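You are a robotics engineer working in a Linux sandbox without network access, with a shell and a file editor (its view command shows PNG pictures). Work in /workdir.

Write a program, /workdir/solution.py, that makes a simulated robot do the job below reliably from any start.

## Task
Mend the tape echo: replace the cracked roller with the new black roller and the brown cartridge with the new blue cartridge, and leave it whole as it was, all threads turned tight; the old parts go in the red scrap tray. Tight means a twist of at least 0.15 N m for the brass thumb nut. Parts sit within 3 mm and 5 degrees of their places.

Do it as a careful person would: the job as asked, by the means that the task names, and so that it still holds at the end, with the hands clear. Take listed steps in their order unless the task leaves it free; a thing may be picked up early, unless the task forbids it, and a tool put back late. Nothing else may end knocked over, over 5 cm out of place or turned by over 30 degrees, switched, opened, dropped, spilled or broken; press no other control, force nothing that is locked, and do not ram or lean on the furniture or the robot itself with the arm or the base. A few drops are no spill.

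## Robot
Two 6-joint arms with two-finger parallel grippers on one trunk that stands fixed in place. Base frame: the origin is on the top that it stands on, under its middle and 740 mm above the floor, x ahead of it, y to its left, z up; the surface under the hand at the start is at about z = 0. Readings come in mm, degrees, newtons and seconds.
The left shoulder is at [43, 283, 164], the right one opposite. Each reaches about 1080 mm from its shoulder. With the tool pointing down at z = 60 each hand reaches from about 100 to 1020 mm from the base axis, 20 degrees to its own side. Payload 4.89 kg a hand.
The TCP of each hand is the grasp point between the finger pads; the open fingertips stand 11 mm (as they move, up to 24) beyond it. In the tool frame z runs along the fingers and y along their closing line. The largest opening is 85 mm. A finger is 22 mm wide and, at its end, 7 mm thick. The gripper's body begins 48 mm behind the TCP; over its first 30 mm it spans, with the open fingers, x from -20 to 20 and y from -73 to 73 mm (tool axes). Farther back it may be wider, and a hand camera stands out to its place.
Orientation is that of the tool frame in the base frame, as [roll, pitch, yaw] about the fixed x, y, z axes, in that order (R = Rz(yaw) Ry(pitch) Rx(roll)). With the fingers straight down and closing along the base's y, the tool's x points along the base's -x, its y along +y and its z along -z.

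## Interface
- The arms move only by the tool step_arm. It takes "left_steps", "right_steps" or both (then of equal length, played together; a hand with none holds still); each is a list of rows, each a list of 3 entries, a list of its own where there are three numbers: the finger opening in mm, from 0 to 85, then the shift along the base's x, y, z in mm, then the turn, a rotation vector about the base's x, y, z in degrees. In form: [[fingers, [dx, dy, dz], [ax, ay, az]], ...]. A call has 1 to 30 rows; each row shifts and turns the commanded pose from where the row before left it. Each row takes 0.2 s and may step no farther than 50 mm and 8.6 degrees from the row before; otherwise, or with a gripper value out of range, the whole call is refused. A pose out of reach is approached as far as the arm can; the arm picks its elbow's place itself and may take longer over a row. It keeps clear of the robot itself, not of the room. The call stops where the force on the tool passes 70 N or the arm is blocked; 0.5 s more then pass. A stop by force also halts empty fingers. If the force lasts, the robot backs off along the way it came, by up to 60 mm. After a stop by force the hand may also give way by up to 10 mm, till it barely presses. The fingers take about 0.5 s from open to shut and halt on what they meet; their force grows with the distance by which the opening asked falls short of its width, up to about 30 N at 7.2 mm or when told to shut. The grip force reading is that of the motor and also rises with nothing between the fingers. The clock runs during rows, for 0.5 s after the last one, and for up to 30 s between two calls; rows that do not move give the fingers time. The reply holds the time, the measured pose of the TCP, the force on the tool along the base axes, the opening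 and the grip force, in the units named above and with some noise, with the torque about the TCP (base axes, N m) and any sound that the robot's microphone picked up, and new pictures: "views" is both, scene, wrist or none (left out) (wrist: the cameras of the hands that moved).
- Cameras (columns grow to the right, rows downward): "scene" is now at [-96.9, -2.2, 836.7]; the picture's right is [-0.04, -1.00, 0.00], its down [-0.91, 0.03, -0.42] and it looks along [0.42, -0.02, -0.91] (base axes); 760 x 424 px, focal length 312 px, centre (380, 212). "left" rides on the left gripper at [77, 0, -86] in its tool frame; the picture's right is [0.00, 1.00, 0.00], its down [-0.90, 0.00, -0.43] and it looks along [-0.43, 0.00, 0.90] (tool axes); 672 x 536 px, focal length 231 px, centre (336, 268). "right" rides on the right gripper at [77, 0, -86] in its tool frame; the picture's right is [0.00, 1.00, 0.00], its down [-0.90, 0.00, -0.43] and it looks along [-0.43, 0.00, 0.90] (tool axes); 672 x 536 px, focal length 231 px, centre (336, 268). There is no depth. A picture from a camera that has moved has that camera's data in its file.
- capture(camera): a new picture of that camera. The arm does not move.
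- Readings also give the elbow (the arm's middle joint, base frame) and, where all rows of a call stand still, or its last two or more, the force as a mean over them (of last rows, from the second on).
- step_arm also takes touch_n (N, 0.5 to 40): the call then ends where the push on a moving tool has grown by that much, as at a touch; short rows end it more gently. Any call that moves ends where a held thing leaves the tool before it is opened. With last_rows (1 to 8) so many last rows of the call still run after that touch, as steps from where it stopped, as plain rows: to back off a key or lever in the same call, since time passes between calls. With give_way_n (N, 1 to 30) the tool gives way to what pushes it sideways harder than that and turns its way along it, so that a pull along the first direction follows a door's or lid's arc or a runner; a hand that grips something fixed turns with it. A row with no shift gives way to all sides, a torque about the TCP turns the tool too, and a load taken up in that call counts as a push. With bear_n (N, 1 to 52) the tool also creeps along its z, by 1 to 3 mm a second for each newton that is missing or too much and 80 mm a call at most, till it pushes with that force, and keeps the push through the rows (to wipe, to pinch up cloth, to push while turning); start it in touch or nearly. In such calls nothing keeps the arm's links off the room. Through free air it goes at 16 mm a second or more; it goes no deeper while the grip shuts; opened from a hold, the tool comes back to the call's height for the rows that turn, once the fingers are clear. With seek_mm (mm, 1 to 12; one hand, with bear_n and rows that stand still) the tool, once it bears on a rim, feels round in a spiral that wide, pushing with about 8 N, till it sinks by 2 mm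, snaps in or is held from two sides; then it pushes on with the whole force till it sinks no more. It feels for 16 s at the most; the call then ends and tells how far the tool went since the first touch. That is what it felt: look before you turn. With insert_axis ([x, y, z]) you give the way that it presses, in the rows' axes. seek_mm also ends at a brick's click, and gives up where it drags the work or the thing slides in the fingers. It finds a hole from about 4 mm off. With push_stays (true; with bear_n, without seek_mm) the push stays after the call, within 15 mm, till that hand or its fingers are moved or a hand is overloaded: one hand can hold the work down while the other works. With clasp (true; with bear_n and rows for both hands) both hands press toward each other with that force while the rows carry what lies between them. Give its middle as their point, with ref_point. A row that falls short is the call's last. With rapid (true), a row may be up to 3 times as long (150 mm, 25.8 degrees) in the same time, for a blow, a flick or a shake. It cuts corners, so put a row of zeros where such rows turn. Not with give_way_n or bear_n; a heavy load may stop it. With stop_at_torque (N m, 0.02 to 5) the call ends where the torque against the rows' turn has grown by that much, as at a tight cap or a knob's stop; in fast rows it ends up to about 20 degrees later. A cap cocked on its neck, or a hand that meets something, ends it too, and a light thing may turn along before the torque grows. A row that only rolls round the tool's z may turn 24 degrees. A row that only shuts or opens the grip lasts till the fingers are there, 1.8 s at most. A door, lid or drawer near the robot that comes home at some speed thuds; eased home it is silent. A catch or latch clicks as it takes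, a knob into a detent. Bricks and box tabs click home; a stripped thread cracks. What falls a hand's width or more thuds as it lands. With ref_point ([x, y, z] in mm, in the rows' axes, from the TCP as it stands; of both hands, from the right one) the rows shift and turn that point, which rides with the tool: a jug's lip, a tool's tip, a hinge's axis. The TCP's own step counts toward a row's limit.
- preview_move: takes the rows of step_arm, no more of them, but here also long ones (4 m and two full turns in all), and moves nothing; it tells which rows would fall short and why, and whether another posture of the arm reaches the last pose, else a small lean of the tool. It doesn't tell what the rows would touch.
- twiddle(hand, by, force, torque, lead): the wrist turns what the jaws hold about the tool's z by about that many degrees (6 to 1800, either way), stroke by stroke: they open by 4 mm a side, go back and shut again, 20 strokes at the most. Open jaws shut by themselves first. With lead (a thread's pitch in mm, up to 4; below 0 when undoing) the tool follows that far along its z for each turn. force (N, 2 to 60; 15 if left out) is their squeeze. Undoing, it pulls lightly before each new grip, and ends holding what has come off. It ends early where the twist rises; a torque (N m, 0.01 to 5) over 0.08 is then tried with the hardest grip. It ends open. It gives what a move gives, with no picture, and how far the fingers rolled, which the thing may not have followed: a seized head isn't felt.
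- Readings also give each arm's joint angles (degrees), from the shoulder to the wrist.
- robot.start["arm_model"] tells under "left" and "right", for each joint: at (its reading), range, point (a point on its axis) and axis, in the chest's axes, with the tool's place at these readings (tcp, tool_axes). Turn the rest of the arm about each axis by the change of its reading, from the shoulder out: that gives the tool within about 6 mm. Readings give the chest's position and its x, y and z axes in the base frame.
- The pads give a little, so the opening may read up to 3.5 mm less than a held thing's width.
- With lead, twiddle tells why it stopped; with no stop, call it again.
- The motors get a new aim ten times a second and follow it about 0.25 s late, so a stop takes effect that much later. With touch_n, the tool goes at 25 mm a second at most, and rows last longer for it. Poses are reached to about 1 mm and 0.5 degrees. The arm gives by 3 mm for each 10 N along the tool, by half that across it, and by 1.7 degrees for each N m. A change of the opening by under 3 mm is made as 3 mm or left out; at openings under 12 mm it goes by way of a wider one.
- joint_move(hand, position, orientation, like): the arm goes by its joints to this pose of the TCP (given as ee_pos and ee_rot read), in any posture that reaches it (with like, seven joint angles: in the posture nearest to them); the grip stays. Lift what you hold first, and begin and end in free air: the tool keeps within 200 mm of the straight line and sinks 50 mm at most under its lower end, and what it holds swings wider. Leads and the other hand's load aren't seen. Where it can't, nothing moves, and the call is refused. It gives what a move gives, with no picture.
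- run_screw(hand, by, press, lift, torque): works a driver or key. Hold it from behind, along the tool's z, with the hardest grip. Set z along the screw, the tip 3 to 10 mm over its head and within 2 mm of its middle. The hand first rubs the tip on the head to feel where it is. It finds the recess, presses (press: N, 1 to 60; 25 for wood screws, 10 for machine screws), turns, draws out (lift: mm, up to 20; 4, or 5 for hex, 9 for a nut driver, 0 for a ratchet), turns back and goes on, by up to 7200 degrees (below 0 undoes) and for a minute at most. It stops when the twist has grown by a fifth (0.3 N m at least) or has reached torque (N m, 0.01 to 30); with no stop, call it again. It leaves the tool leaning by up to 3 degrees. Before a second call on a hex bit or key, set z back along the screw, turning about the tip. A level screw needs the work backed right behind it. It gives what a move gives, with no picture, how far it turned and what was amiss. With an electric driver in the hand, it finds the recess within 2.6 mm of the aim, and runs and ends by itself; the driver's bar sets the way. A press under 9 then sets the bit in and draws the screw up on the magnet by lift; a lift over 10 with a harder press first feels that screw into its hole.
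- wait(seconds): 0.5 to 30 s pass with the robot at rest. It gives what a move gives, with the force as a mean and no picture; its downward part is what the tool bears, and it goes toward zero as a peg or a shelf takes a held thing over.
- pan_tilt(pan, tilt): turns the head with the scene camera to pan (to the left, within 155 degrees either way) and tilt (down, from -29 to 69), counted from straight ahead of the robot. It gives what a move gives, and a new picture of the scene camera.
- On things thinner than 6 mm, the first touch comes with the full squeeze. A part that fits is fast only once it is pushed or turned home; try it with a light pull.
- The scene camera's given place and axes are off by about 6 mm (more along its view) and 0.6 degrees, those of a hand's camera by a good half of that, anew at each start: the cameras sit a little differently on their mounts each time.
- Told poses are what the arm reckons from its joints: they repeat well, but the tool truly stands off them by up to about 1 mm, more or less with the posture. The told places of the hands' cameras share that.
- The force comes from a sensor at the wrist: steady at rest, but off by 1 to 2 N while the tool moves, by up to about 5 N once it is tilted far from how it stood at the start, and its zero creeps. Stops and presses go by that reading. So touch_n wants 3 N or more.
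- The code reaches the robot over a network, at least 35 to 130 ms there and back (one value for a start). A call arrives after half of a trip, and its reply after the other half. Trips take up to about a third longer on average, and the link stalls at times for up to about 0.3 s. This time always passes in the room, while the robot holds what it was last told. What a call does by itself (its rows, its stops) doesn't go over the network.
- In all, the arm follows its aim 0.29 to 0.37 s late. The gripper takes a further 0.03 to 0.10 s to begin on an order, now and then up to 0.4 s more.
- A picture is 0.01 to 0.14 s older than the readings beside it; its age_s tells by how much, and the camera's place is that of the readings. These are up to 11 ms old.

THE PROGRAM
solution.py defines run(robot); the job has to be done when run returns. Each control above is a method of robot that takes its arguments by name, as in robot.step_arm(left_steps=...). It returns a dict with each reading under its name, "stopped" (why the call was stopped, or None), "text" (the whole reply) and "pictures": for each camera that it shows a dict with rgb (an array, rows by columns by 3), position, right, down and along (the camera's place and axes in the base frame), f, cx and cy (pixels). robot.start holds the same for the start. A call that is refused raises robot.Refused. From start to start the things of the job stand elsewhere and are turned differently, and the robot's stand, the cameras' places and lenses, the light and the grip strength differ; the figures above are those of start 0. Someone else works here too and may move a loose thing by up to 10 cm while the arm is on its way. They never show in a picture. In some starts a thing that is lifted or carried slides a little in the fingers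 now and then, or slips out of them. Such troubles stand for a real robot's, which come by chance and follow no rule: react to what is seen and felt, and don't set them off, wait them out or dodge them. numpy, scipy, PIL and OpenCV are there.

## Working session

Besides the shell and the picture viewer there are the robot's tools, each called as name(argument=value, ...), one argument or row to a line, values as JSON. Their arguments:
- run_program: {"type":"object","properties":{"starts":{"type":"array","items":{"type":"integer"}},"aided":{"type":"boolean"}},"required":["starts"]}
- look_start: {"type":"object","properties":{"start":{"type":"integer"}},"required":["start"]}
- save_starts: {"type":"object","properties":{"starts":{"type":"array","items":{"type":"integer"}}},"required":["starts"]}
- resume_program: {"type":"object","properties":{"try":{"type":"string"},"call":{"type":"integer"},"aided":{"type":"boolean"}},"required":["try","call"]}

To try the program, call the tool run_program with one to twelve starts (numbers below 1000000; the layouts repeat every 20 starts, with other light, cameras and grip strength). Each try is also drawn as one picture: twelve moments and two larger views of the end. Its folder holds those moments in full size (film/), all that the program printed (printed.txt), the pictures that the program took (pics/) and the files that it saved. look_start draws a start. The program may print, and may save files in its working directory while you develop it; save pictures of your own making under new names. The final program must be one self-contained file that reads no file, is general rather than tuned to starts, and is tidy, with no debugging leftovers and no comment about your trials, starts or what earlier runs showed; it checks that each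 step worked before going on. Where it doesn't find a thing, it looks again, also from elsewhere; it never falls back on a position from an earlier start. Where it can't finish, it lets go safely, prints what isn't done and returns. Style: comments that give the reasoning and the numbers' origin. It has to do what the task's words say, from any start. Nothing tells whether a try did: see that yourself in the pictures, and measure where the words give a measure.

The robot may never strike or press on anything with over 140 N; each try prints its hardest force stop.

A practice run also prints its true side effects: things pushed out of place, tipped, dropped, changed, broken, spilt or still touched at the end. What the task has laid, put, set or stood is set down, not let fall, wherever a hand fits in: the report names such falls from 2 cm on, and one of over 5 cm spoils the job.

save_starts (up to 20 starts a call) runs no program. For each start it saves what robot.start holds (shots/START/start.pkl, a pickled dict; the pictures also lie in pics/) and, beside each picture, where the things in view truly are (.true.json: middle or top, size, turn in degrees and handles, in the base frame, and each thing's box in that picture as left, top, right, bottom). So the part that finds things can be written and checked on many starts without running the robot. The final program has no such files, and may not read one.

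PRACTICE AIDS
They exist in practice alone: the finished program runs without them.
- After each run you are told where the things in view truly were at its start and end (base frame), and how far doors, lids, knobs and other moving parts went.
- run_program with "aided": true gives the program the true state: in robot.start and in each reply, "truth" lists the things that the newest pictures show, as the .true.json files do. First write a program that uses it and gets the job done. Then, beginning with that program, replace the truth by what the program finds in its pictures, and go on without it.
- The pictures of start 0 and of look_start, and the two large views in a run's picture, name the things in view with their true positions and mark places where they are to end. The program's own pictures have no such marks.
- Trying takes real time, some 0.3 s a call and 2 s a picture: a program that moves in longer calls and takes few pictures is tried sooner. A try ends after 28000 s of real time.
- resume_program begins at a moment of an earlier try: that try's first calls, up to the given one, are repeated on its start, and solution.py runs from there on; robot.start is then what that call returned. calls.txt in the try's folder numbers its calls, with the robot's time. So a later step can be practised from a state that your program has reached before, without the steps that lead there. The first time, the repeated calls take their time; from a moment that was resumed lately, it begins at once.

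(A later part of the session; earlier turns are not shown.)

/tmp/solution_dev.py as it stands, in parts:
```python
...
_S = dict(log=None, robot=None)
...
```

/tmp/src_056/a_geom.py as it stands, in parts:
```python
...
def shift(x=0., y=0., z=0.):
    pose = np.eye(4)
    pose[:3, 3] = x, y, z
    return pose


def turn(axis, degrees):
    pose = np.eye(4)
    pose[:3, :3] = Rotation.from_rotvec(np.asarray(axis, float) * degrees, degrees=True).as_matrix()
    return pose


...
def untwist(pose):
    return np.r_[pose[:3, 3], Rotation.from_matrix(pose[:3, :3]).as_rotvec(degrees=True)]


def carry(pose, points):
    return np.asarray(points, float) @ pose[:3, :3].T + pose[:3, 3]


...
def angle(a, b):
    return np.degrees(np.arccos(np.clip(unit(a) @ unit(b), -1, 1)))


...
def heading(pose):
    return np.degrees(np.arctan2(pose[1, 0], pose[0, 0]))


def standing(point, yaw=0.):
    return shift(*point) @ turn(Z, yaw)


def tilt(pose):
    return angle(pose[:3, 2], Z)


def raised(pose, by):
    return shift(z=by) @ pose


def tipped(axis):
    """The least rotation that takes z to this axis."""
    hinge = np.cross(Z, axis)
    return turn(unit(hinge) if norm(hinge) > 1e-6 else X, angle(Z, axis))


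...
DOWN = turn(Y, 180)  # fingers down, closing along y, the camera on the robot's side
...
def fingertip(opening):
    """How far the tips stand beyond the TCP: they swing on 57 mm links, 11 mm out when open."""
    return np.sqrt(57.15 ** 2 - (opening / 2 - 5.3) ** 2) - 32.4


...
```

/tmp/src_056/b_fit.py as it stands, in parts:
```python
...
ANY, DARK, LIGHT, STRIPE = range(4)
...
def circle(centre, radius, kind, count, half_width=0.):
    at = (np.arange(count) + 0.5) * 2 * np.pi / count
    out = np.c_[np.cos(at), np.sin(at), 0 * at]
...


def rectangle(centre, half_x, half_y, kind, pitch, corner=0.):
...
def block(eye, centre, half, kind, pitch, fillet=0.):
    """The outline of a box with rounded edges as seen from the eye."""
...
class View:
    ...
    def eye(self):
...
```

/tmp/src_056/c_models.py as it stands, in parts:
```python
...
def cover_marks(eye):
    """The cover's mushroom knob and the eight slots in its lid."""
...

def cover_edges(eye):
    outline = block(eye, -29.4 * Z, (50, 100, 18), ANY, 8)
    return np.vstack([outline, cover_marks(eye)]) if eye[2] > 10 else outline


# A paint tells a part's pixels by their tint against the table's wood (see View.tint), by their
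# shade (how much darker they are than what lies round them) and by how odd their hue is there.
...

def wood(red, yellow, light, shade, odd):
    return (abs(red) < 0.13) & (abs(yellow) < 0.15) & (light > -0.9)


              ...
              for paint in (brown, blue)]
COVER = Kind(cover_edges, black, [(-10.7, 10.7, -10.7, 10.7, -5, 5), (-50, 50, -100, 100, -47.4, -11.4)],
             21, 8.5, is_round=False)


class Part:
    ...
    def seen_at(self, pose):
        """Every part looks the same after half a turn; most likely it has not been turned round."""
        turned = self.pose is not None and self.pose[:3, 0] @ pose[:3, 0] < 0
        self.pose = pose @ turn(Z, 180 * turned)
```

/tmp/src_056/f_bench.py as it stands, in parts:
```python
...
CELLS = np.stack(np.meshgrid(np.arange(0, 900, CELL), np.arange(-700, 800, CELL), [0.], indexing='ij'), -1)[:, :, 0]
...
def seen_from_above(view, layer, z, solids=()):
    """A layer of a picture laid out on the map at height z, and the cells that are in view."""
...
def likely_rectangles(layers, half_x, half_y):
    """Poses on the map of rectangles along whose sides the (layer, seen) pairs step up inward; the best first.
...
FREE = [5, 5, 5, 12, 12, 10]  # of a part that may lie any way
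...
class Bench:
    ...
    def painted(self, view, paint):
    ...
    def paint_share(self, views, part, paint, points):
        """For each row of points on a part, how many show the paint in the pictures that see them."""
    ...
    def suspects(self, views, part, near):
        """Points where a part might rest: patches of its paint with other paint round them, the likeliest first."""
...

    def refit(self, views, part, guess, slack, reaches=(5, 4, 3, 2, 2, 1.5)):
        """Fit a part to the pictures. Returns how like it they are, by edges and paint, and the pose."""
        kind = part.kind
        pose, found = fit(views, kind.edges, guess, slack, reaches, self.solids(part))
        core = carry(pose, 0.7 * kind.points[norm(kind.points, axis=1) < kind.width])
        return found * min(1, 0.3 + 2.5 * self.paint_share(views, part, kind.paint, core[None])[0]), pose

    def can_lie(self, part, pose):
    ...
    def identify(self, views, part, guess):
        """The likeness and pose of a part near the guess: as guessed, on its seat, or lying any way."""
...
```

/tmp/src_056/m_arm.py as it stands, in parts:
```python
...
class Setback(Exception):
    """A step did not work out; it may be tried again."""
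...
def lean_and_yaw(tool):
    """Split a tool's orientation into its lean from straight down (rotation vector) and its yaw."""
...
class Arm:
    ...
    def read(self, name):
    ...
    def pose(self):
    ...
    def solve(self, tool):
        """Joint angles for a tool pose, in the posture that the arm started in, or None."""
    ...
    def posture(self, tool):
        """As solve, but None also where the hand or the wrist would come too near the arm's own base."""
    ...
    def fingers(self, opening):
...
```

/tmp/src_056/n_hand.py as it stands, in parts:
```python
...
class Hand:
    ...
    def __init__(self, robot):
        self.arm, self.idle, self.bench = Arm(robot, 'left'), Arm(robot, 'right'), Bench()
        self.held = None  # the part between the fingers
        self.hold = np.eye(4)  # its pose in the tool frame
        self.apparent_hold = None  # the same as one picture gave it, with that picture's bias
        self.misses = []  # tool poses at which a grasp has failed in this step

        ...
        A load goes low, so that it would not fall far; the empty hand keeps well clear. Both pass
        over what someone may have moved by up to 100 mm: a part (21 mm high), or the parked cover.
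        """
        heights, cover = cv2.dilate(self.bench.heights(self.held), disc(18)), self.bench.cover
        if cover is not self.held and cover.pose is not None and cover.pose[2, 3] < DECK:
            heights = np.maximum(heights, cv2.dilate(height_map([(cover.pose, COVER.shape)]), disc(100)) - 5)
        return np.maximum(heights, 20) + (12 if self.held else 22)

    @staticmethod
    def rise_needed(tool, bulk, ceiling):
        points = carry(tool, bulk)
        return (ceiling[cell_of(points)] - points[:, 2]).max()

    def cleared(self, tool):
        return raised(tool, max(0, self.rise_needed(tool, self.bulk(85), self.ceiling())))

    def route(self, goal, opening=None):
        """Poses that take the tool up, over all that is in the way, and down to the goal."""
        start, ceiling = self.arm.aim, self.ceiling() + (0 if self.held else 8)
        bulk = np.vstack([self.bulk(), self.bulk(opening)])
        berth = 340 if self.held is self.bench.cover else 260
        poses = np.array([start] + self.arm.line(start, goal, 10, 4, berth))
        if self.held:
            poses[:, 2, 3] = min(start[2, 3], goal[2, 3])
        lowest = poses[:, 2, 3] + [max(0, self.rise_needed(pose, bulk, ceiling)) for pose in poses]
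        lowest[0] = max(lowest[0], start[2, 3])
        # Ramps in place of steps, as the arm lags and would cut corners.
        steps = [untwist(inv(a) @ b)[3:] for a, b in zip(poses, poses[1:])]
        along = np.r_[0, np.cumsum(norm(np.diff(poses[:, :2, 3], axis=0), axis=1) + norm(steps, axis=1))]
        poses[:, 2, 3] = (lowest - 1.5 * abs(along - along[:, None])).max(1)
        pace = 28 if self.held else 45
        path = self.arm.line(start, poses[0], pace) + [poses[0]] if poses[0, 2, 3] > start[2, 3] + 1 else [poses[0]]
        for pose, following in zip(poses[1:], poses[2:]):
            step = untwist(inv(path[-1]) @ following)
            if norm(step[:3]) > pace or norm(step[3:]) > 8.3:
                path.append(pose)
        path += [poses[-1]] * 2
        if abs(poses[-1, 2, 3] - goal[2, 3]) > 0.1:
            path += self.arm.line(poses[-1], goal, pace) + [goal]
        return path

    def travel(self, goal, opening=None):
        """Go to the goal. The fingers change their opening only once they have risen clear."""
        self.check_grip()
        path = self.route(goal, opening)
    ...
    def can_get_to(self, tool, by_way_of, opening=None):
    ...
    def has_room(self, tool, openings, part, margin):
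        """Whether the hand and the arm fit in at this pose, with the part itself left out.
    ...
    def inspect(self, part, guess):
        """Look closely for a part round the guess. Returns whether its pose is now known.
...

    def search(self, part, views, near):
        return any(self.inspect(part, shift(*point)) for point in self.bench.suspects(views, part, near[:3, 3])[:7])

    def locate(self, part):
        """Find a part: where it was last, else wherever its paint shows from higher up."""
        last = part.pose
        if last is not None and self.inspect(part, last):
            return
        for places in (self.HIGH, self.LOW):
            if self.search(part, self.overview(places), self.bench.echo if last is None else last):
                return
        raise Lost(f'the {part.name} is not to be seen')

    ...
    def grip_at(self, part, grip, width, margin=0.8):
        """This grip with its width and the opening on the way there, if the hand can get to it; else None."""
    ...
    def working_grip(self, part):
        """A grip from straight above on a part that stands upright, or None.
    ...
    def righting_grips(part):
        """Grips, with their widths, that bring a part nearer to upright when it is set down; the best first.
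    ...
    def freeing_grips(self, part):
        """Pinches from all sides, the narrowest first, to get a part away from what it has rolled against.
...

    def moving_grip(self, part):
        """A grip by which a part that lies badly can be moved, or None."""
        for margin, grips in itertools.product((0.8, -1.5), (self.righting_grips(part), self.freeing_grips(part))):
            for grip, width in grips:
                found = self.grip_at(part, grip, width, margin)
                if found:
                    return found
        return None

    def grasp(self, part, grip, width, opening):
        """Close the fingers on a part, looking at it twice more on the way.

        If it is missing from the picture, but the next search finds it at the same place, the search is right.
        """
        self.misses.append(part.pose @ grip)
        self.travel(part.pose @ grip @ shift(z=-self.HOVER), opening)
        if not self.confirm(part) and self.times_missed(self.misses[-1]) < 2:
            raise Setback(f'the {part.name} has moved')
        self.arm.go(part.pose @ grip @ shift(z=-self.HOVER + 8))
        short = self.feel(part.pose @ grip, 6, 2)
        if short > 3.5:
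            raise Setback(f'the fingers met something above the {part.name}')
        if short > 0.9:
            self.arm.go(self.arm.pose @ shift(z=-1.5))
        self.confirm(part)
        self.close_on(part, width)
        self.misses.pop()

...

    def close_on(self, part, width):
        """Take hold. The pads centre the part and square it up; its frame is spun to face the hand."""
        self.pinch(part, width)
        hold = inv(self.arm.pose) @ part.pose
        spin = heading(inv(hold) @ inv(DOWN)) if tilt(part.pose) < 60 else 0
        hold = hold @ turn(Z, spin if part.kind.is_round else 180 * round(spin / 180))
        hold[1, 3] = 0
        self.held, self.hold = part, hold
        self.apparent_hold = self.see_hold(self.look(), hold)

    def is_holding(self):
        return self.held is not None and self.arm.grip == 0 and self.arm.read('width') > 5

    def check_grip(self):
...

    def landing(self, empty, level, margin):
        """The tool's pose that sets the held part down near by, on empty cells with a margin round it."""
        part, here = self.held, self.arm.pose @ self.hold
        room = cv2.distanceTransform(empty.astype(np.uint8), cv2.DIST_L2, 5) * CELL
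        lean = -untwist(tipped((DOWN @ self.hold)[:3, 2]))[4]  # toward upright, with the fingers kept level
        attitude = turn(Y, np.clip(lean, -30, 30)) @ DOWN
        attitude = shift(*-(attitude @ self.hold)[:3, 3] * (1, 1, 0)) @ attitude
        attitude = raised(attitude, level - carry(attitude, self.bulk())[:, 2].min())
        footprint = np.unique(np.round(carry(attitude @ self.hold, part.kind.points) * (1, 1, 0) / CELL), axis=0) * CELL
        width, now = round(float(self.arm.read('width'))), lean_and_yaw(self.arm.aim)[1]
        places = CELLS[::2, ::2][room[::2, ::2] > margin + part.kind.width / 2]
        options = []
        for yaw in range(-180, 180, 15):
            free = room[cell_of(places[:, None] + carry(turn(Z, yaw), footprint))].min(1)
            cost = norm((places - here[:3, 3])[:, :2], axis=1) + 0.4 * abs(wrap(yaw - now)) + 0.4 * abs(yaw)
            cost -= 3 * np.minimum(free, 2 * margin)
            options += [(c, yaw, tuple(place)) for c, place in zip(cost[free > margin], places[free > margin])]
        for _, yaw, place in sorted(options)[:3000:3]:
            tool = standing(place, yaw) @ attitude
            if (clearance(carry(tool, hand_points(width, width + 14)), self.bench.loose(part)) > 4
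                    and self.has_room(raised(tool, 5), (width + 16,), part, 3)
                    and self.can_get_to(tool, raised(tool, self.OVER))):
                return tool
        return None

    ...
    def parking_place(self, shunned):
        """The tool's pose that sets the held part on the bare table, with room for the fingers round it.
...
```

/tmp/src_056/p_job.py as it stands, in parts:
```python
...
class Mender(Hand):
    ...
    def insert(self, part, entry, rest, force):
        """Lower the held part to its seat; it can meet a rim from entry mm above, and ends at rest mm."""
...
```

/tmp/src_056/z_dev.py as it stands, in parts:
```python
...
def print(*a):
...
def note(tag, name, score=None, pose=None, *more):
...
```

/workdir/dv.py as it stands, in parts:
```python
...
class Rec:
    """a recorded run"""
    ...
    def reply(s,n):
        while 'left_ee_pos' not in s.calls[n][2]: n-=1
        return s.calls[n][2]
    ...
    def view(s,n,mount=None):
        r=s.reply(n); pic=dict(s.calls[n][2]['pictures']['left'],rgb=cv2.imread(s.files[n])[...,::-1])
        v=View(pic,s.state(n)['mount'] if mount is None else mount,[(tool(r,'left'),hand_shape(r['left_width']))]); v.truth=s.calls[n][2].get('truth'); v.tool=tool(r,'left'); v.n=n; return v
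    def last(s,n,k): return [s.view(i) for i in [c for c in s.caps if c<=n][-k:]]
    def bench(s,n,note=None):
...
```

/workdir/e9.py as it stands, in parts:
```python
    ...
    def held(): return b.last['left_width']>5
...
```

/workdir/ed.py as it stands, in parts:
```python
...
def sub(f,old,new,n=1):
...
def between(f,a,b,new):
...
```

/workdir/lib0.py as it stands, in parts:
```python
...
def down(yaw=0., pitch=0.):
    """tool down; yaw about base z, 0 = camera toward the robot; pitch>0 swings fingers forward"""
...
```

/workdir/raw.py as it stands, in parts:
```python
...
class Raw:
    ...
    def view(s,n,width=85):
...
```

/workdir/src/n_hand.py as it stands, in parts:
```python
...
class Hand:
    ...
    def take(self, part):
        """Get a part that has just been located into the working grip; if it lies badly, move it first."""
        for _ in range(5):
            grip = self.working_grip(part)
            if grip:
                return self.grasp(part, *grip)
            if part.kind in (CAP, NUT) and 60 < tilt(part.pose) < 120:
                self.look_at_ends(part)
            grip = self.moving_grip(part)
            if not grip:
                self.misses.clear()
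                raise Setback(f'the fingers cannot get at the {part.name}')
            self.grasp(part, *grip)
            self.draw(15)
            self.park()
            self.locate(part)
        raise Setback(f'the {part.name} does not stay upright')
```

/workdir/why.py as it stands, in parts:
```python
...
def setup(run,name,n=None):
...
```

View /workdir/v/a.png

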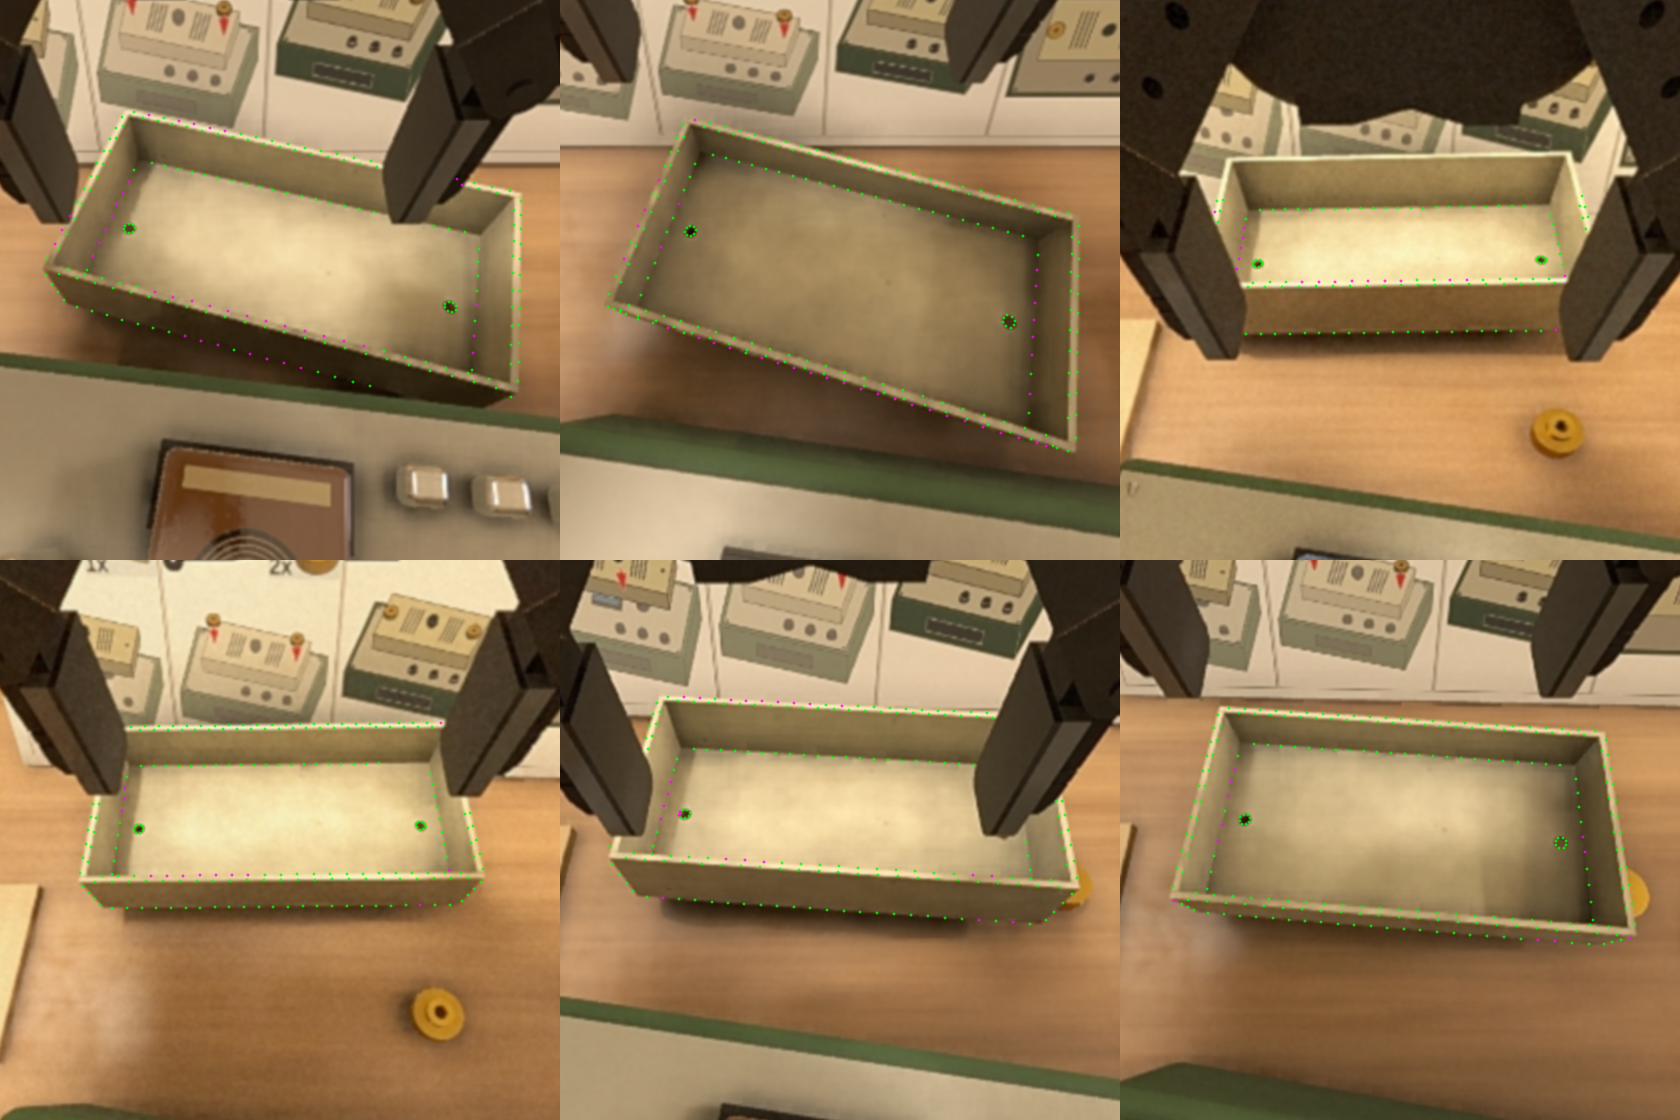

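```bash
cd /workdir; cat > /tmp/e.py <<'E'
import sys; sys.path.insert(0,'/workdir')
from ed import *
between('c_models.py','def cover_edges(eye):','# A paint tells','''def cover_inside(eye):
    """The rim of the 3 mm walls, which is lighter than their faces, and what shows of the floor and its holes."""
    rim = rectangle(-47.4 * Z, 50, 100, LIGHT, 8, 4)
    far = ((eye - rim[:, :3]) * rim[:, 6:9]).sum(1) < 0
    rim[far, :3] -= 3 * rim[far, 6:9]
    rim[far, 9] = DARK
    holes = [circle(np.array([0, y, -14.4]), 3, DARK, 8) for y in (-85, 85)]
    floor = np.vstack(holes + [rectangle(-14.4 * Z, 47, 97, ANY, 8, 4)])
    at_rim = floor[:, :3] + (eye - floor[:, :3]) * (47.4 - 14.4) / (-14.4 - eye[2])
    return np.vstack([rim, floor[(abs(at_rim[:, :2]) < (46, 96)).all(1)]])


def cover_edges(eye):
    found = [block(eye, -29.4 * Z, (50, 100, 18), ANY, 8)]
    if eye[2] > 10:
        found.append(cover_marks(eye))
    if eye[2] < -70:
        found.append(cover_inside(eye))
    return np.vstack(found)


''')
sub('c_models.py','''def wood(red, yellow''','''def cream(red, yellow, light, shade, odd):
    return (red < -0.08) & (red > -0.45) & (yellow > -0.3) & (yellow < 0.2)


def wood(red, yellow''')
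sub('c_models.py','''(-10.7, 10.7, -10.7, 10.7, -5, 5), (-50, 50, -100, 100, -47.4, -11.4)],
             21, 8.5, is_round=False)
''','''(-10.7, 10.7, -10.7, 10.7, -5, 6.4), (-50, 50, -100, 100, -47.4, -11.4)],
             21, 8.5, is_round=False)
# Where the fingertips can pinch a cover that has fallen over, with z the way they come from, and the width.
COVER_KNOB = [(shift(z=-3), COVER.width)]
COVER_ENDS = [(shift(0, y, -35) @ turn(Y, 180), 3) for y in (-98.5, 98.5)]
''')
sub('c_models.py','self.pose[:3, 0] @ pose[:3, 0] < 0','self.pose[:3, 1] @ pose[:3, 1] < 0')
sub('f_bench.py','''        core = carry(pose, 0.7 * kind.points[norm(kind.points, axis=1) < kind.width])
        return found * min(1, 0.3 + 2.5 * self.paint_share(views, part, kind.paint, core[None])[0]), pose
''','''        paint, core = kind.paint, kind.points[norm(kind.points, axis=1) < kind.width]
        if kind is COVER and tilt(pose) > 60:  # its knob may be out of sight
            paint, core = cream, kind.points
        return found * min(1, 0.3 + 2.5 * self.paint_share(views, part, paint, carry(pose, 0.7 * core)[None])[0]), pose
''')
sub('f_bench.py','''    def refit(self, views''','''    def overturned_covers(self, views):
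        """Poses in which the cover might lie open side up, hiding the knob by which it is spotted otherwise."""
        height, solids = np.ptp(COVER.points[:, 2]), self.solids(self.cover)
        layers = [seen_from_above(view, self.painted(view, cream), height, solids) for view in views]
        guesses = [raised(flat, COVER.shape[0, 1, 2]) @ turn(Y, 180) for flat in likely_rectangles(layers, 50, 100)]
        fits = sorted((self.refit(views, self.cover, guess, FREE) for guess in guesses), key=lambda pair: -pair[0])
        return [pose for likeness, pose in fits[:2] if likeness > 0.3]

    def refit(self, views''')
between('n_hand.py','    def search(self','    def locate(','''    def search(self, part, views, near):
        guesses = [shift(*point) for point in self.bench.suspects(views, part, near[:3, 3])[:7]]
        if part.kind is COVER and views:
            guesses[1:1] = self.bench.overturned_covers(views)
        return any(self.inspect(part, guess) for guess in guesses)

''')
between('n_hand.py','    def moving_grip(','    def grasp(','''    @staticmethod
    def cover_grips(pose, spots, pitches):
        """Grips that close along the cover's length and lean about it by these angles, either way."""
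        grips = [(spot @ turn(Y, way * pitch) @ turn(Z, spin) @ shift(z=fingertip(width)) @ DOWN, width)
                 for pitch in pitches for way in (1, -1) for spin in (0, 180) for spot, width in spots]
        return [(grip, width) for grip, width in grips if angle((pose @ grip)[:3, 2], -Z) < 60]

    def rolling_grips(self, pose):
        """Grips that roll a fallen cover by a quarter turn: from its back onto its side, and from there upright.

        The hand leans one way to take it and the other way to set it down. The pads close in line
        with its middle, so its weight hardly twists it between them.
        """
        return self.cover_grips(pose, COVER_ENDS if tilt(pose) > 115 else COVER_KNOB, (45, 36, 54))

    def moving_grip(self, part):
        """A grip by which a part that lies badly can be moved, or None."""
        if part.kind is COVER and tilt(part.pose) > 60:
            choices = self.rolling_grips(part.pose), self.cover_grips(part.pose, COVER_ENDS, (0, 20, 45))
        else:
            choices = self.righting_grips(part), self.freeing_grips(part)
        for margin, grips in itertools.product((0.8, -1.5), choices):
            for grip, width in grips:
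                found = self.grip_at(part, grip, width, margin)
                if found:
                    return found
        return None

''')
sub('n_hand.py','self.close_on(part, width)\n        self.misses','self.close_on(part, grip, width)\n        self.misses')
sub('n_hand.py','def close_on(self, part, width):','def close_on(self, part, grip, width):')
sub('n_hand.py','''        hold[1, 3] = 0
        self.held, self.hold = part, hold
''','''        hold[1, 3] = inv(grip)[1, 3]
        self.held, self.hold, self.span = part, hold, width
''')
sub('n_hand.py','''        self.apparent_hold = None  #''','''        self.span = 0.  # its width between the pads
        self.apparent_hold = None  #''')
sub('n_hand.py','''        return self.held is not None and self.arm.grip == 0 and self.arm.read('width') > 5
''','''        """The opening reads up to 3.5 mm short, so it cannot tell the cover's thin wall from nothing."""
        return self.held is not None and self.arm.grip == 0 and (self.arm.read('width') > 5 or self.span < 5)
''')
sub('n_hand.py','''    def landing(self, empty, level, margin):''','''    def landing_lean(self):
        """How the hand leans, with its fingers kept level, to set the held part down as nearly upright as it can.

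        The cover would topple from an edge, so it goes squarely onto its rim, its side or its back.
        """
        up = (DOWN @ self.hold)[:3, 2]
        if self.held.kind is not COVER:
            return np.clip(-untwist(tipped(up))[4], -30, 30)
        upright = -np.degrees(np.arctan2(up[0], up[2]))
        return upright - 90 * np.sign(upright) * np.ceil((abs(upright) - 60) / 90)

    def can_take_again(self, pose):
        """Whether there would be room to go on righting the held cover from this pose."""
        return tilt(pose) < 60 or any(self.has_room(pose @ grip, (width + 14,), self.held, 8)
                                      for grip, width in self.rolling_grips(pose)[:8])

    def landing(self, empty, level, margin):''')
sub('n_hand.py','''        lean = -untwist(tipped((DOWN @ self.hold)[:3, 2]))[4]  # toward upright, with the fingers kept level
        attitude = turn(Y, np.clip(lean, -30, 30)) @ DOWN
''','''        attitude = turn(Y, self.landing_lean()) @ DOWN
''')
sub('n_hand.py','''                    and self.can_get_to(tool, raised(tool, self.OVER))):''','''                    and (part.kind is not COVER or self.can_take_again(tool @ self.hold))
                    and self.can_get_to(tool, raised(tool, self.OVER))):''')
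E
python3 /tmp/e.py; cat > /tmp/g7.py <<'E'
import sys; sys.path.insert(0,'/workdir')
from dv import *
from raw import Raw
import time
def show(b,V,c):
    t=time.time(); G=b.overturned_covers(V)
    print('  n',len(V),[(g[:3,3].round(),round(tilt(g)),round(b.refit(V,b.cover,g,FREE)[0],2)) for g in G],'true',c,'%.1fs'%(time.time()-t))
    return G
for run,n,c,yaw in (('054_start62306',193,(354,-72),-16),('054_start62408',489,(482,-40),1)):
    R=Rec(run); b=R.bench(n); caps=[k for k in R.caps if k>n]; print(run,caps[:30])
    G=show(b,[R.view(k) for k in caps[:3]],c)
    low=[k for k in caps if R.reply(k)['left_ee_pos'][2]>280][3:9]; print(low); show(b,[R.view(k) for k in low],c)
    V=R.last(n,2)
    for g in G[:1]+[shift(c[0]-20,c[1]+10,47)]:
        t=time.time(); l,P=b.identify(V,b.cover,g); print('  id',l,P[:3,3],tilt(P),heading(P),'%.0fs'%(time.time()-t))
R=Raw('057_start90208'); b=R.b; print([n for n in R.ns if 325<n<350])
G=show(b,[R.view(n) for n in R.ns if 335<n<343],(440,-48))
l,P=b.identify([R.view(329),R.view(332)],b.cover,G[0]); print('  id',l,P[:3,3],tilt(P),heading(P))
E
python3 /tmp/g7.py
```

```text
054_start62306 [196, 199, 202, 205, 208, 211, 214, 217, 220, 223, 226, 229, 232, 235, 238, 241, 244, 247, 250, 253, 256, 259, 262, 265, 268, 271, 274, 277, 280, 283]
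  n 3 [(array([353., -72.,   4.]), 179, np.float64(0.82)), (array([353., -73.,   3.]), 179, np.float64(0.82))] true (354, -72) 3.5s
[241, 244, 247, 250, 253, 256]
  n 6 [(array([353., -73.,   5.]), 180, np.float64(0.9)), (array([353., -73.,   5.]), 180, np.float64(0.9))] true (354, -72) 5.2s
  id 0.8471567365667693 [353.34 -72.58   6.4 ] 179.9993827972345 -15.794717733248634 50s
  id 0.838018730801924 [353.2  -72.52   6.4 ] 179.99958617775437 -15.903030849113915 53s
054_start62408 [492, 495, 498, 501, 504, 507, 510, 513, 516, 519, 522, 525, 528, 531, 534, 537, 540, 543, 546, 549, 552, 555, 558, 561, 564, 567, 570, 573, 576, 579]
  n 3 [(array([482., -40.,   6.]), 179, np.float64(0.74)), (array([481., -40.,   6.]), 179, np.float64(0.75))] true (482, -40) 4.3s
[537, 540, 543, 546, 549, 552]
  n 6 [(array([481., -39.,   7.]), 180, np.float64(0.88)), (array([481., -39.,   7.]), 180, np.float64(0.88))] true (482, -40) 6.4s
  id 0.9361040025485804 [481.28 -39.46   6.4 ] 179.99914543143365 -179.07952421515037 0s
  id 0.93605356345361 [481.28 -39.46   6.4 ] 179.99914575946724 -179.07976716104903 41s
[329, 332, 336, 339, 342, 345, 348]
  n 3 [(array([441., -49.,   5.]), 178, np.float64(0.76)), (array([441., -49.,   5.]), 178, np.float64(0.77))] true (440, -48) 3.7s
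  id 0.918176777906794 [440.23 -48.01   6.4 ] 179.9992849866168 -4.969146527810415
```

```bash
cd /workdir; diff -rq src /tmp/src_056; cat > /tmp/g8.py <<'E'
import sys; sys.path.insert(0,'/workdir')
from dv import *
from raw import Raw
for run in ('056_start80000','056_start80101','056_start80313','057_start90410','057_start90615'):
    R=Raw(run); b=R.b
    height, solids = np.ptp(COVER.points[:, 2]), b.solids(b.cover); views=R.V
    layers = [seen_from_above(view, b.painted(view, cream), height, solids) for view in views]
    guesses = [raised(flat, COVER.shape[0, 1, 2]) @ turn(Y, 180) for flat in likely_rectangles(layers, 50, 100)]
    print(run,sorted([round(float(b.refit(views, b.cover, g, FREE)[0]),2) for g in guesses])[::-1][:4],flush=True)
E
python3 /tmp/g8.py
```

```text
Files src/c_models.py and /tmp/src_056/c_models.py differ
Files src/f_bench.py and /tmp/src_056/f_bench.py differ
Files src/n_hand.py and /tmp/src_056/n_hand.py differ
056_start80000 [0.19, 0.1, 0.1, 0.07]
056_start80101 [0.15, 0.14, 0.13, 0.11]
056_start80313 [0.13, 0.11, 0.09, 0.09]
057_start90410 [0.11, 0.08, 0.05, 0.05]
057_start90615 [0.14, 0.14, 0.13, 0.11]
```

```bash
cd /workdir; cat > /tmp/g9.py <<'E'
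import sys; sys.path.insert(0,'/workdir')
from why import *
for run,n,c,yaw in (('054_start62306',193,(354,-72),-16),('054_start62408',489,(482,-40),1)):
    r,m,p,x=setup(run,'cover',n); p.pose=standing((*c,6.4),yaw)@turn(Y,180); print(run,m.bench.echo[:3,3],heading(m.bench.echo))
    for k in range(5):
        t=time.time()
        if m.working_grip(p): print(' working grip'); break
        g=m.moving_grip(p)
        if not g: print(' none'); break
        grip,w,o=g; T=p.pose@grip; print(' grip',T[:3,3],lean_and_yaw(T),w,o,m.arm.solve(T),'%.0fs'%(time.time()-t))
        def put(T,w):
            rep=dict(m.arm.reply); rep['left_ee_pos']=T[:3,3]; rep['left_ee_rot']=Rotation.from_matrix(T[:3,:3]).as_euler('xyz',degrees=True); rep['left_width']=w
            j=np.array(rep['left_joint angles'],float); j[m.arm.driven]=m.arm.solve(T); rep['left_joint angles']=j; m.arm.reply=rep; m.arm.aim=T
        put(raised(T,15),max(0,w-2)); m.held=p; m.hold=inv(grip); t=time.time()
        L=m.parking_place(np.zeros(CELLS.shape[:2],bool)); P=L@m.hold
        path=m.route(raised(L,30)); print('  land',L[:3,3],lean_and_yaw(L),'cover',P[:3,3],round(tilt(P)),m.arm.solve(L),'%.0fs'%(time.time()-t),'path',len(path),sum(m.arm.posture(q) is None for q in path),max(q[2,3] for q in path))
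        put(raised(L,60),85); p.pose=P; m.held=None
E
python3 /tmp/g9.py
```

```text
054_start62306 [184.01 -76.19  -0.63] -6.863954397342494
 grip [367.24  26.67  61.32] (array([ -9.92, -34.61,   0.  ]), np.float64(164.0)) 3 17 [  44.36   18.87  138.98  190.44  106.22 -156.41] 1s
  land [293.5  370.92  64.47] (array([-54.,  -0.,   0.]), np.float64(-89.99999999999999)) cover [392. 316.  50.] 90 [ -61.18  -10.46  149.98   89.2    66.99 -162.1 ] 1s path 31 14 146.59302884336876
 grip [392.   301.67  67.33] (array([45.,  0.,  0.]), np.float64(90.00000000000001)) 21 35 [ 23.37  11.05 130.22 119.63 130.47 121.44] 0s
  land [407.01 404.67  61.73] (array([-22.5 ,  38.97,   0.  ]), np.float64(29.999999999999993)) cover [392.  396.   47.4] 0 [-23.61  17.   115.96  88.14  85.49   4.53] 1s path 25 0 177.52468547974752
 working grip
054_start62408 [223.72 -58.33  -0.07] -8.491318979367827
 grip [ 466.31 -138.79   58.81] (array([  0.79, -44.99,   0.  ]), np.float64(-179.0)) 3 17 [  54.57   39.37  103.38  172.25  125.68 -134.11] 0s
  land [472.59  86.71  67.41] (array([-31.82, -31.82,   0.  ]), np.float64(-45.0)) cover [440. -20.  50.] 90 [ 14.26  23.31 143.3  207.28  68.81 -22.8 ] 3s path 32 0 256.7632507922657
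 grip [448.07 -28.07  69.83] (array([25.46, 25.46,  0.  ]), np.float64(-45.00000000000001)) 21 35 [37.81 41.62 72.13 77.97 94.22 -5.83] 0s
  land [418.87 375.16  58.81] (array([-52.16, -13.98,   0.  ]), np.float64(-75.0)) cover [424.  356.   47.4] 0 [ -48.27    2.37  144.31  109.66   47.4  -138.13] 2s path 29 0 166.3769613192343
 working grip
```

```bash
cd /workdir; cat > /tmp/e.py <<'E'
import sys; sys.path.insert(0,'/workdir')
from ed import *
between('f_bench.py','    def overturned_covers(','    def refit(self, views','''    def overturned_cover(self, views):
        """The pose in which the cover seems to lie open side up, hiding its knob, as a list that may be empty."""
        height, solids = np.ptp(COVER.points[:, 2]), self.solids(self.cover)
        layers = [seen_from_above(view, self.painted(view, cream), height, solids) for view in views]
        guesses = [raised(flat, COVER.shape[0, 1, 2]) @ turn(Y, 180) for flat in likely_rectangles(layers, 50, 100)]
        fits = sorted((self.refit(views, self.cover, guess, FREE) for guess in guesses), key=lambda pair: -pair[0])
        return [pose for likeness, pose in fits[:1] if likeness > 0.3]

''')
between('n_hand.py','    def search(self','    def locate(','''    def search(self, part, views, near):
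        guesses = self.bench.overturned_cover(views) if part.kind is COVER and views else []
        guesses += [shift(*point) for point in self.bench.suspects(views, part, near[:3, 3])[:7]]
        return any(self.inspect(part, guess) for guess in guesses)

''')
E
python3 /tmp/e.py; cat > dropcov.py <<'E'


# ======== development only: let the cover fall over the echo's back edge, and put it on again ========
_park = Hand.park
def _park2(s):
    if s.held is s.bench.cover and not _S.get('dropped'):
        _S['dropped'] = _S['quiet'] = True
        rng = np.random.default_rng(int(abs(s.arm.robot.start['left_ee_pos'][0] * 10 + s.arm.robot.start['right_ee_pos'][1] * 1000)))
        s.travel(s.bench.echo @ standing((rng.uniform(104, 124), rng.uniform(-30, 30), 176), rng.uniform(-8, 8)) @ inv(s.hold))
        note('DROP', s.held.name, 0, s.arm.pose @ s.hold)
        s.arm.fingers(40); s.arm.grip = 1.
        raise Setback('DROP')
    return _park(s)
Hand.park = _park2
_steps = Mender.steps
Mender.steps = lambda s: [x for i, x in enumerate(_steps(s)) if i < 5 or x[0] == 'put on the cover']
_run2 = run
def run(robot):
    _run2(robot)
    L = open('log.txt').read().splitlines()
    builtins.print([l[6:110] for l in L if l.startswith('PRINT')], [l.split('tilt')[1].split()[0] for l in L if 'inspect cover' in l and float(l.split()[4]) > .6])
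E
./build.sh dropcov.py
```

```text
2220 solution.py
```

run_program(
  starts=[62306,62408,63001],
  aided=true,
)

```text
start 62306: the program ran to its end; ended at 629 s after 321 calls; force stops 0; side effects: none; picture: runs/058_start62306/film.png
truly, at the start (base frame, mm): green tape echo middle [184.0, -76.0, 65.0], turned -97.0 degrees; new black roller middle [275.0, 169.0, 13.0], turned 20.0 degrees; blue cartridge middle [350.0, 256.0, 18.0], turned 15.0 degrees; cream head cover middle [212.0, -79.0, 107.0], turned -97.0 degrees; brass thumb nut middle [222.0, 5.0, 122.0], turned -97.0 degrees; brass thumb nut middle [202.0, -163.0, 122.0], turned -97.0 degrees; scrap tray top [307.0, -325.0, 4.0], turned -78.0 degrees; tape echo leaflet middle [533.0, -65.0, 133.0], turned -90.0 degrees; green t-shirt middle [516.0, -447.0, 34.0], its own corners (two of the hem, then the upper outer ends) [[447.0, -447.0, 2.0], [504.0, -447.0, 1.0], [545.0, -541.0, 1.0], [457.0, -365.0, 5.0]], the middle of its top edge [607.0, -452.0, 2.0], 21% lying open; napkin middle [532.0, 312.0, 18.0], its own corners [[556.0, 421.0, 1.0], [512.0, 339.0, 2.0], [496.0, 180.0, 1.0], [584.0, 289.0, 1.0]], 26% lying open; spares board middle [331.0, 187.0, 4.0], turned -93.0 degrees; red scrap tray middle [307.0, -325.0, 13.0], turned -78.0 degrees
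truly, at the end (base frame, mm): green tape echo middle [184.0, -76.0, 65.0], turned -97.0 degrees; new black roller middle [275.0, 169.0, 13.0], turned 20.0 degrees; blue cartridge middle [350.0, 256.0, 18.0], turned 15.0 degrees; cream head cover middle [212.0, -80.0, 107.0], turned -97.0 degrees; brass thumb nut middle [192.0, 164.0, 7.0], turned -23.0 degrees; brass thumb nut middle [367.0, -165.0, 7.0], turned -20.0 degrees; scrap tray top [307.0, -325.0, 4.0], turned -78.0 degrees
['Trying again: DROP.', 'The tape echo is mended, and the old parts are in the tray.'] ['0.0', '176.3', '90.0', '0.0', '0.0', '0.0', '0.0']

start 62408: the program ran to its end; ended at 596 s after 311 calls; force stops 0; side effects: none; picture: runs/058_start62408/film.png
truly, at the start (base frame, mm): green tape echo middle [225.0, -59.0, 65.0], turned -98.0 degrees; new black roller middle [364.0, 161.0, 15.0], turned 144.0 degrees; blue cartridge middle [443.0, 242.0, 18.0], turned 14.0 degrees; cream head cover middle [252.0, -63.0, 107.0], turned -98.0 degrees; brass thumb nut middle [265.0, 21.0, 122.0], turned -98.0 degrees; brass thumb nut middle [240.0, -147.0, 122.0], turned -98.0 degrees; scrap tray top [400.0, -321.0, 4.0], turned -112.0 degrees; red scrap tray middle [400.0, -321.0, 13.0], turned -112.0 degrees; tape echo leaflet middle [631.0, -75.0, 133.0], turned -92.0 degrees; green t-shirt middle [616.0, -447.0, 34.0], its own corners (two of the hem, then the upper outer ends) [[547.0, -447.0, 2.0], [604.0, -447.0, 1.0], [645.0, -541.0, 1.0], [557.0, -365.0, 5.0]], the middle of its top edge [707.0, -452.0, 2.0], 21% lying open; spares board middle [400.0, 180.0, 4.0], turned -90.0 degrees
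truly, at the end (base frame, mm): green tape echo middle [225.0, -59.0, 65.0], turned -98.0 degrees; new black roller middle [364.0, 161.0, 15.0], turned 144.0 degrees; blue cartridge middle [443.0, 242.0, 18.0], turned 14.0 degrees; cream head cover middle [253.0, -63.0, 107.0], turned -98.0 degrees; brass thumb nut middle [296.0, 268.0, 7.0], turned -22.0 degrees; brass thumb nut middle [408.0, -156.0, 7.0], turned -9.0 degrees; scrap tray top [400.0, -321.0, 4.0], turned -112.0 degrees
['Trying again: DROP.', 'The tape echo is mended, and the old parts are in the tray.'] ['0.0', '180.0', '180.0', '89.8', '90.0', '0.0', '0.0']

start 63001: the program ran to its end; ended at 1223 s after 433 calls; force stops 0; side effects: none; picture: runs/058_start63001/film.png
truly, at the start (base frame, mm): green tape echo middle [268.0, -62.0, 65.0], turned -102.0 degrees; new black roller middle [335.0, 162.0, 15.0], turned 32.0 degrees; blue cartridge middle [316.0, 255.0, 18.0], turned -9.0 degrees; cream head cover middle [295.0, -68.0, 107.0], turned -102.0 degrees; brass thumb nut middle [313.0, 15.0, 122.0], turned -102.0 degrees; brass thumb nut middle [277.0, -151.0, 122.0], turned -102.0 degrees; scrap tray top [255.0, -328.0, 4.0], turned -89.0 degrees; green t-shirt middle [516.0, -447.0, 34.0], its own corners (two of the hem, then the upper outer ends) [[447.0, -447.0, 2.0], [504.0, -447.0, 1.0], [544.0, -541.0, 1.0], [457.0, -365.0, 5.0]], the middle of its top edge [607.0, -453.0, 2.0], 21% lying open; tape echo leaflet middle [530.0, -70.0, 133.0], turned -90.0 degrees; spares board middle [297.0, 189.0, 4.0], turned -94.0 degrees
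truly, at the end (base frame, mm): green tape echo middle [268.0, -62.0, 65.0], turned -102.0 degrees; new black roller middle [335.0, 162.0, 15.0], turned 32.0 degrees; blue cartridge middle [316.0, 255.0, 18.0], turned -9.0 degrees; cream head cover middle [295.0, -69.0, 107.0], turned -102.0 degrees; brass thumb nut middle [392.0, 172.0, 7.0], turned -8.0 degrees; brass thumb nut middle [192.0, 180.0, 7.0], turned -20.0 degrees; scrap tray top [255.0, -328.0, 4.0], turned -89.0 degrees
['Trying again: DROP.', 'The tape echo is mended, and the old parts are in the tray.'] ['0.0', '153.1', '153.1', '89.8', '90.0', '0.0', '0.0', '0.0', '0.0']
```

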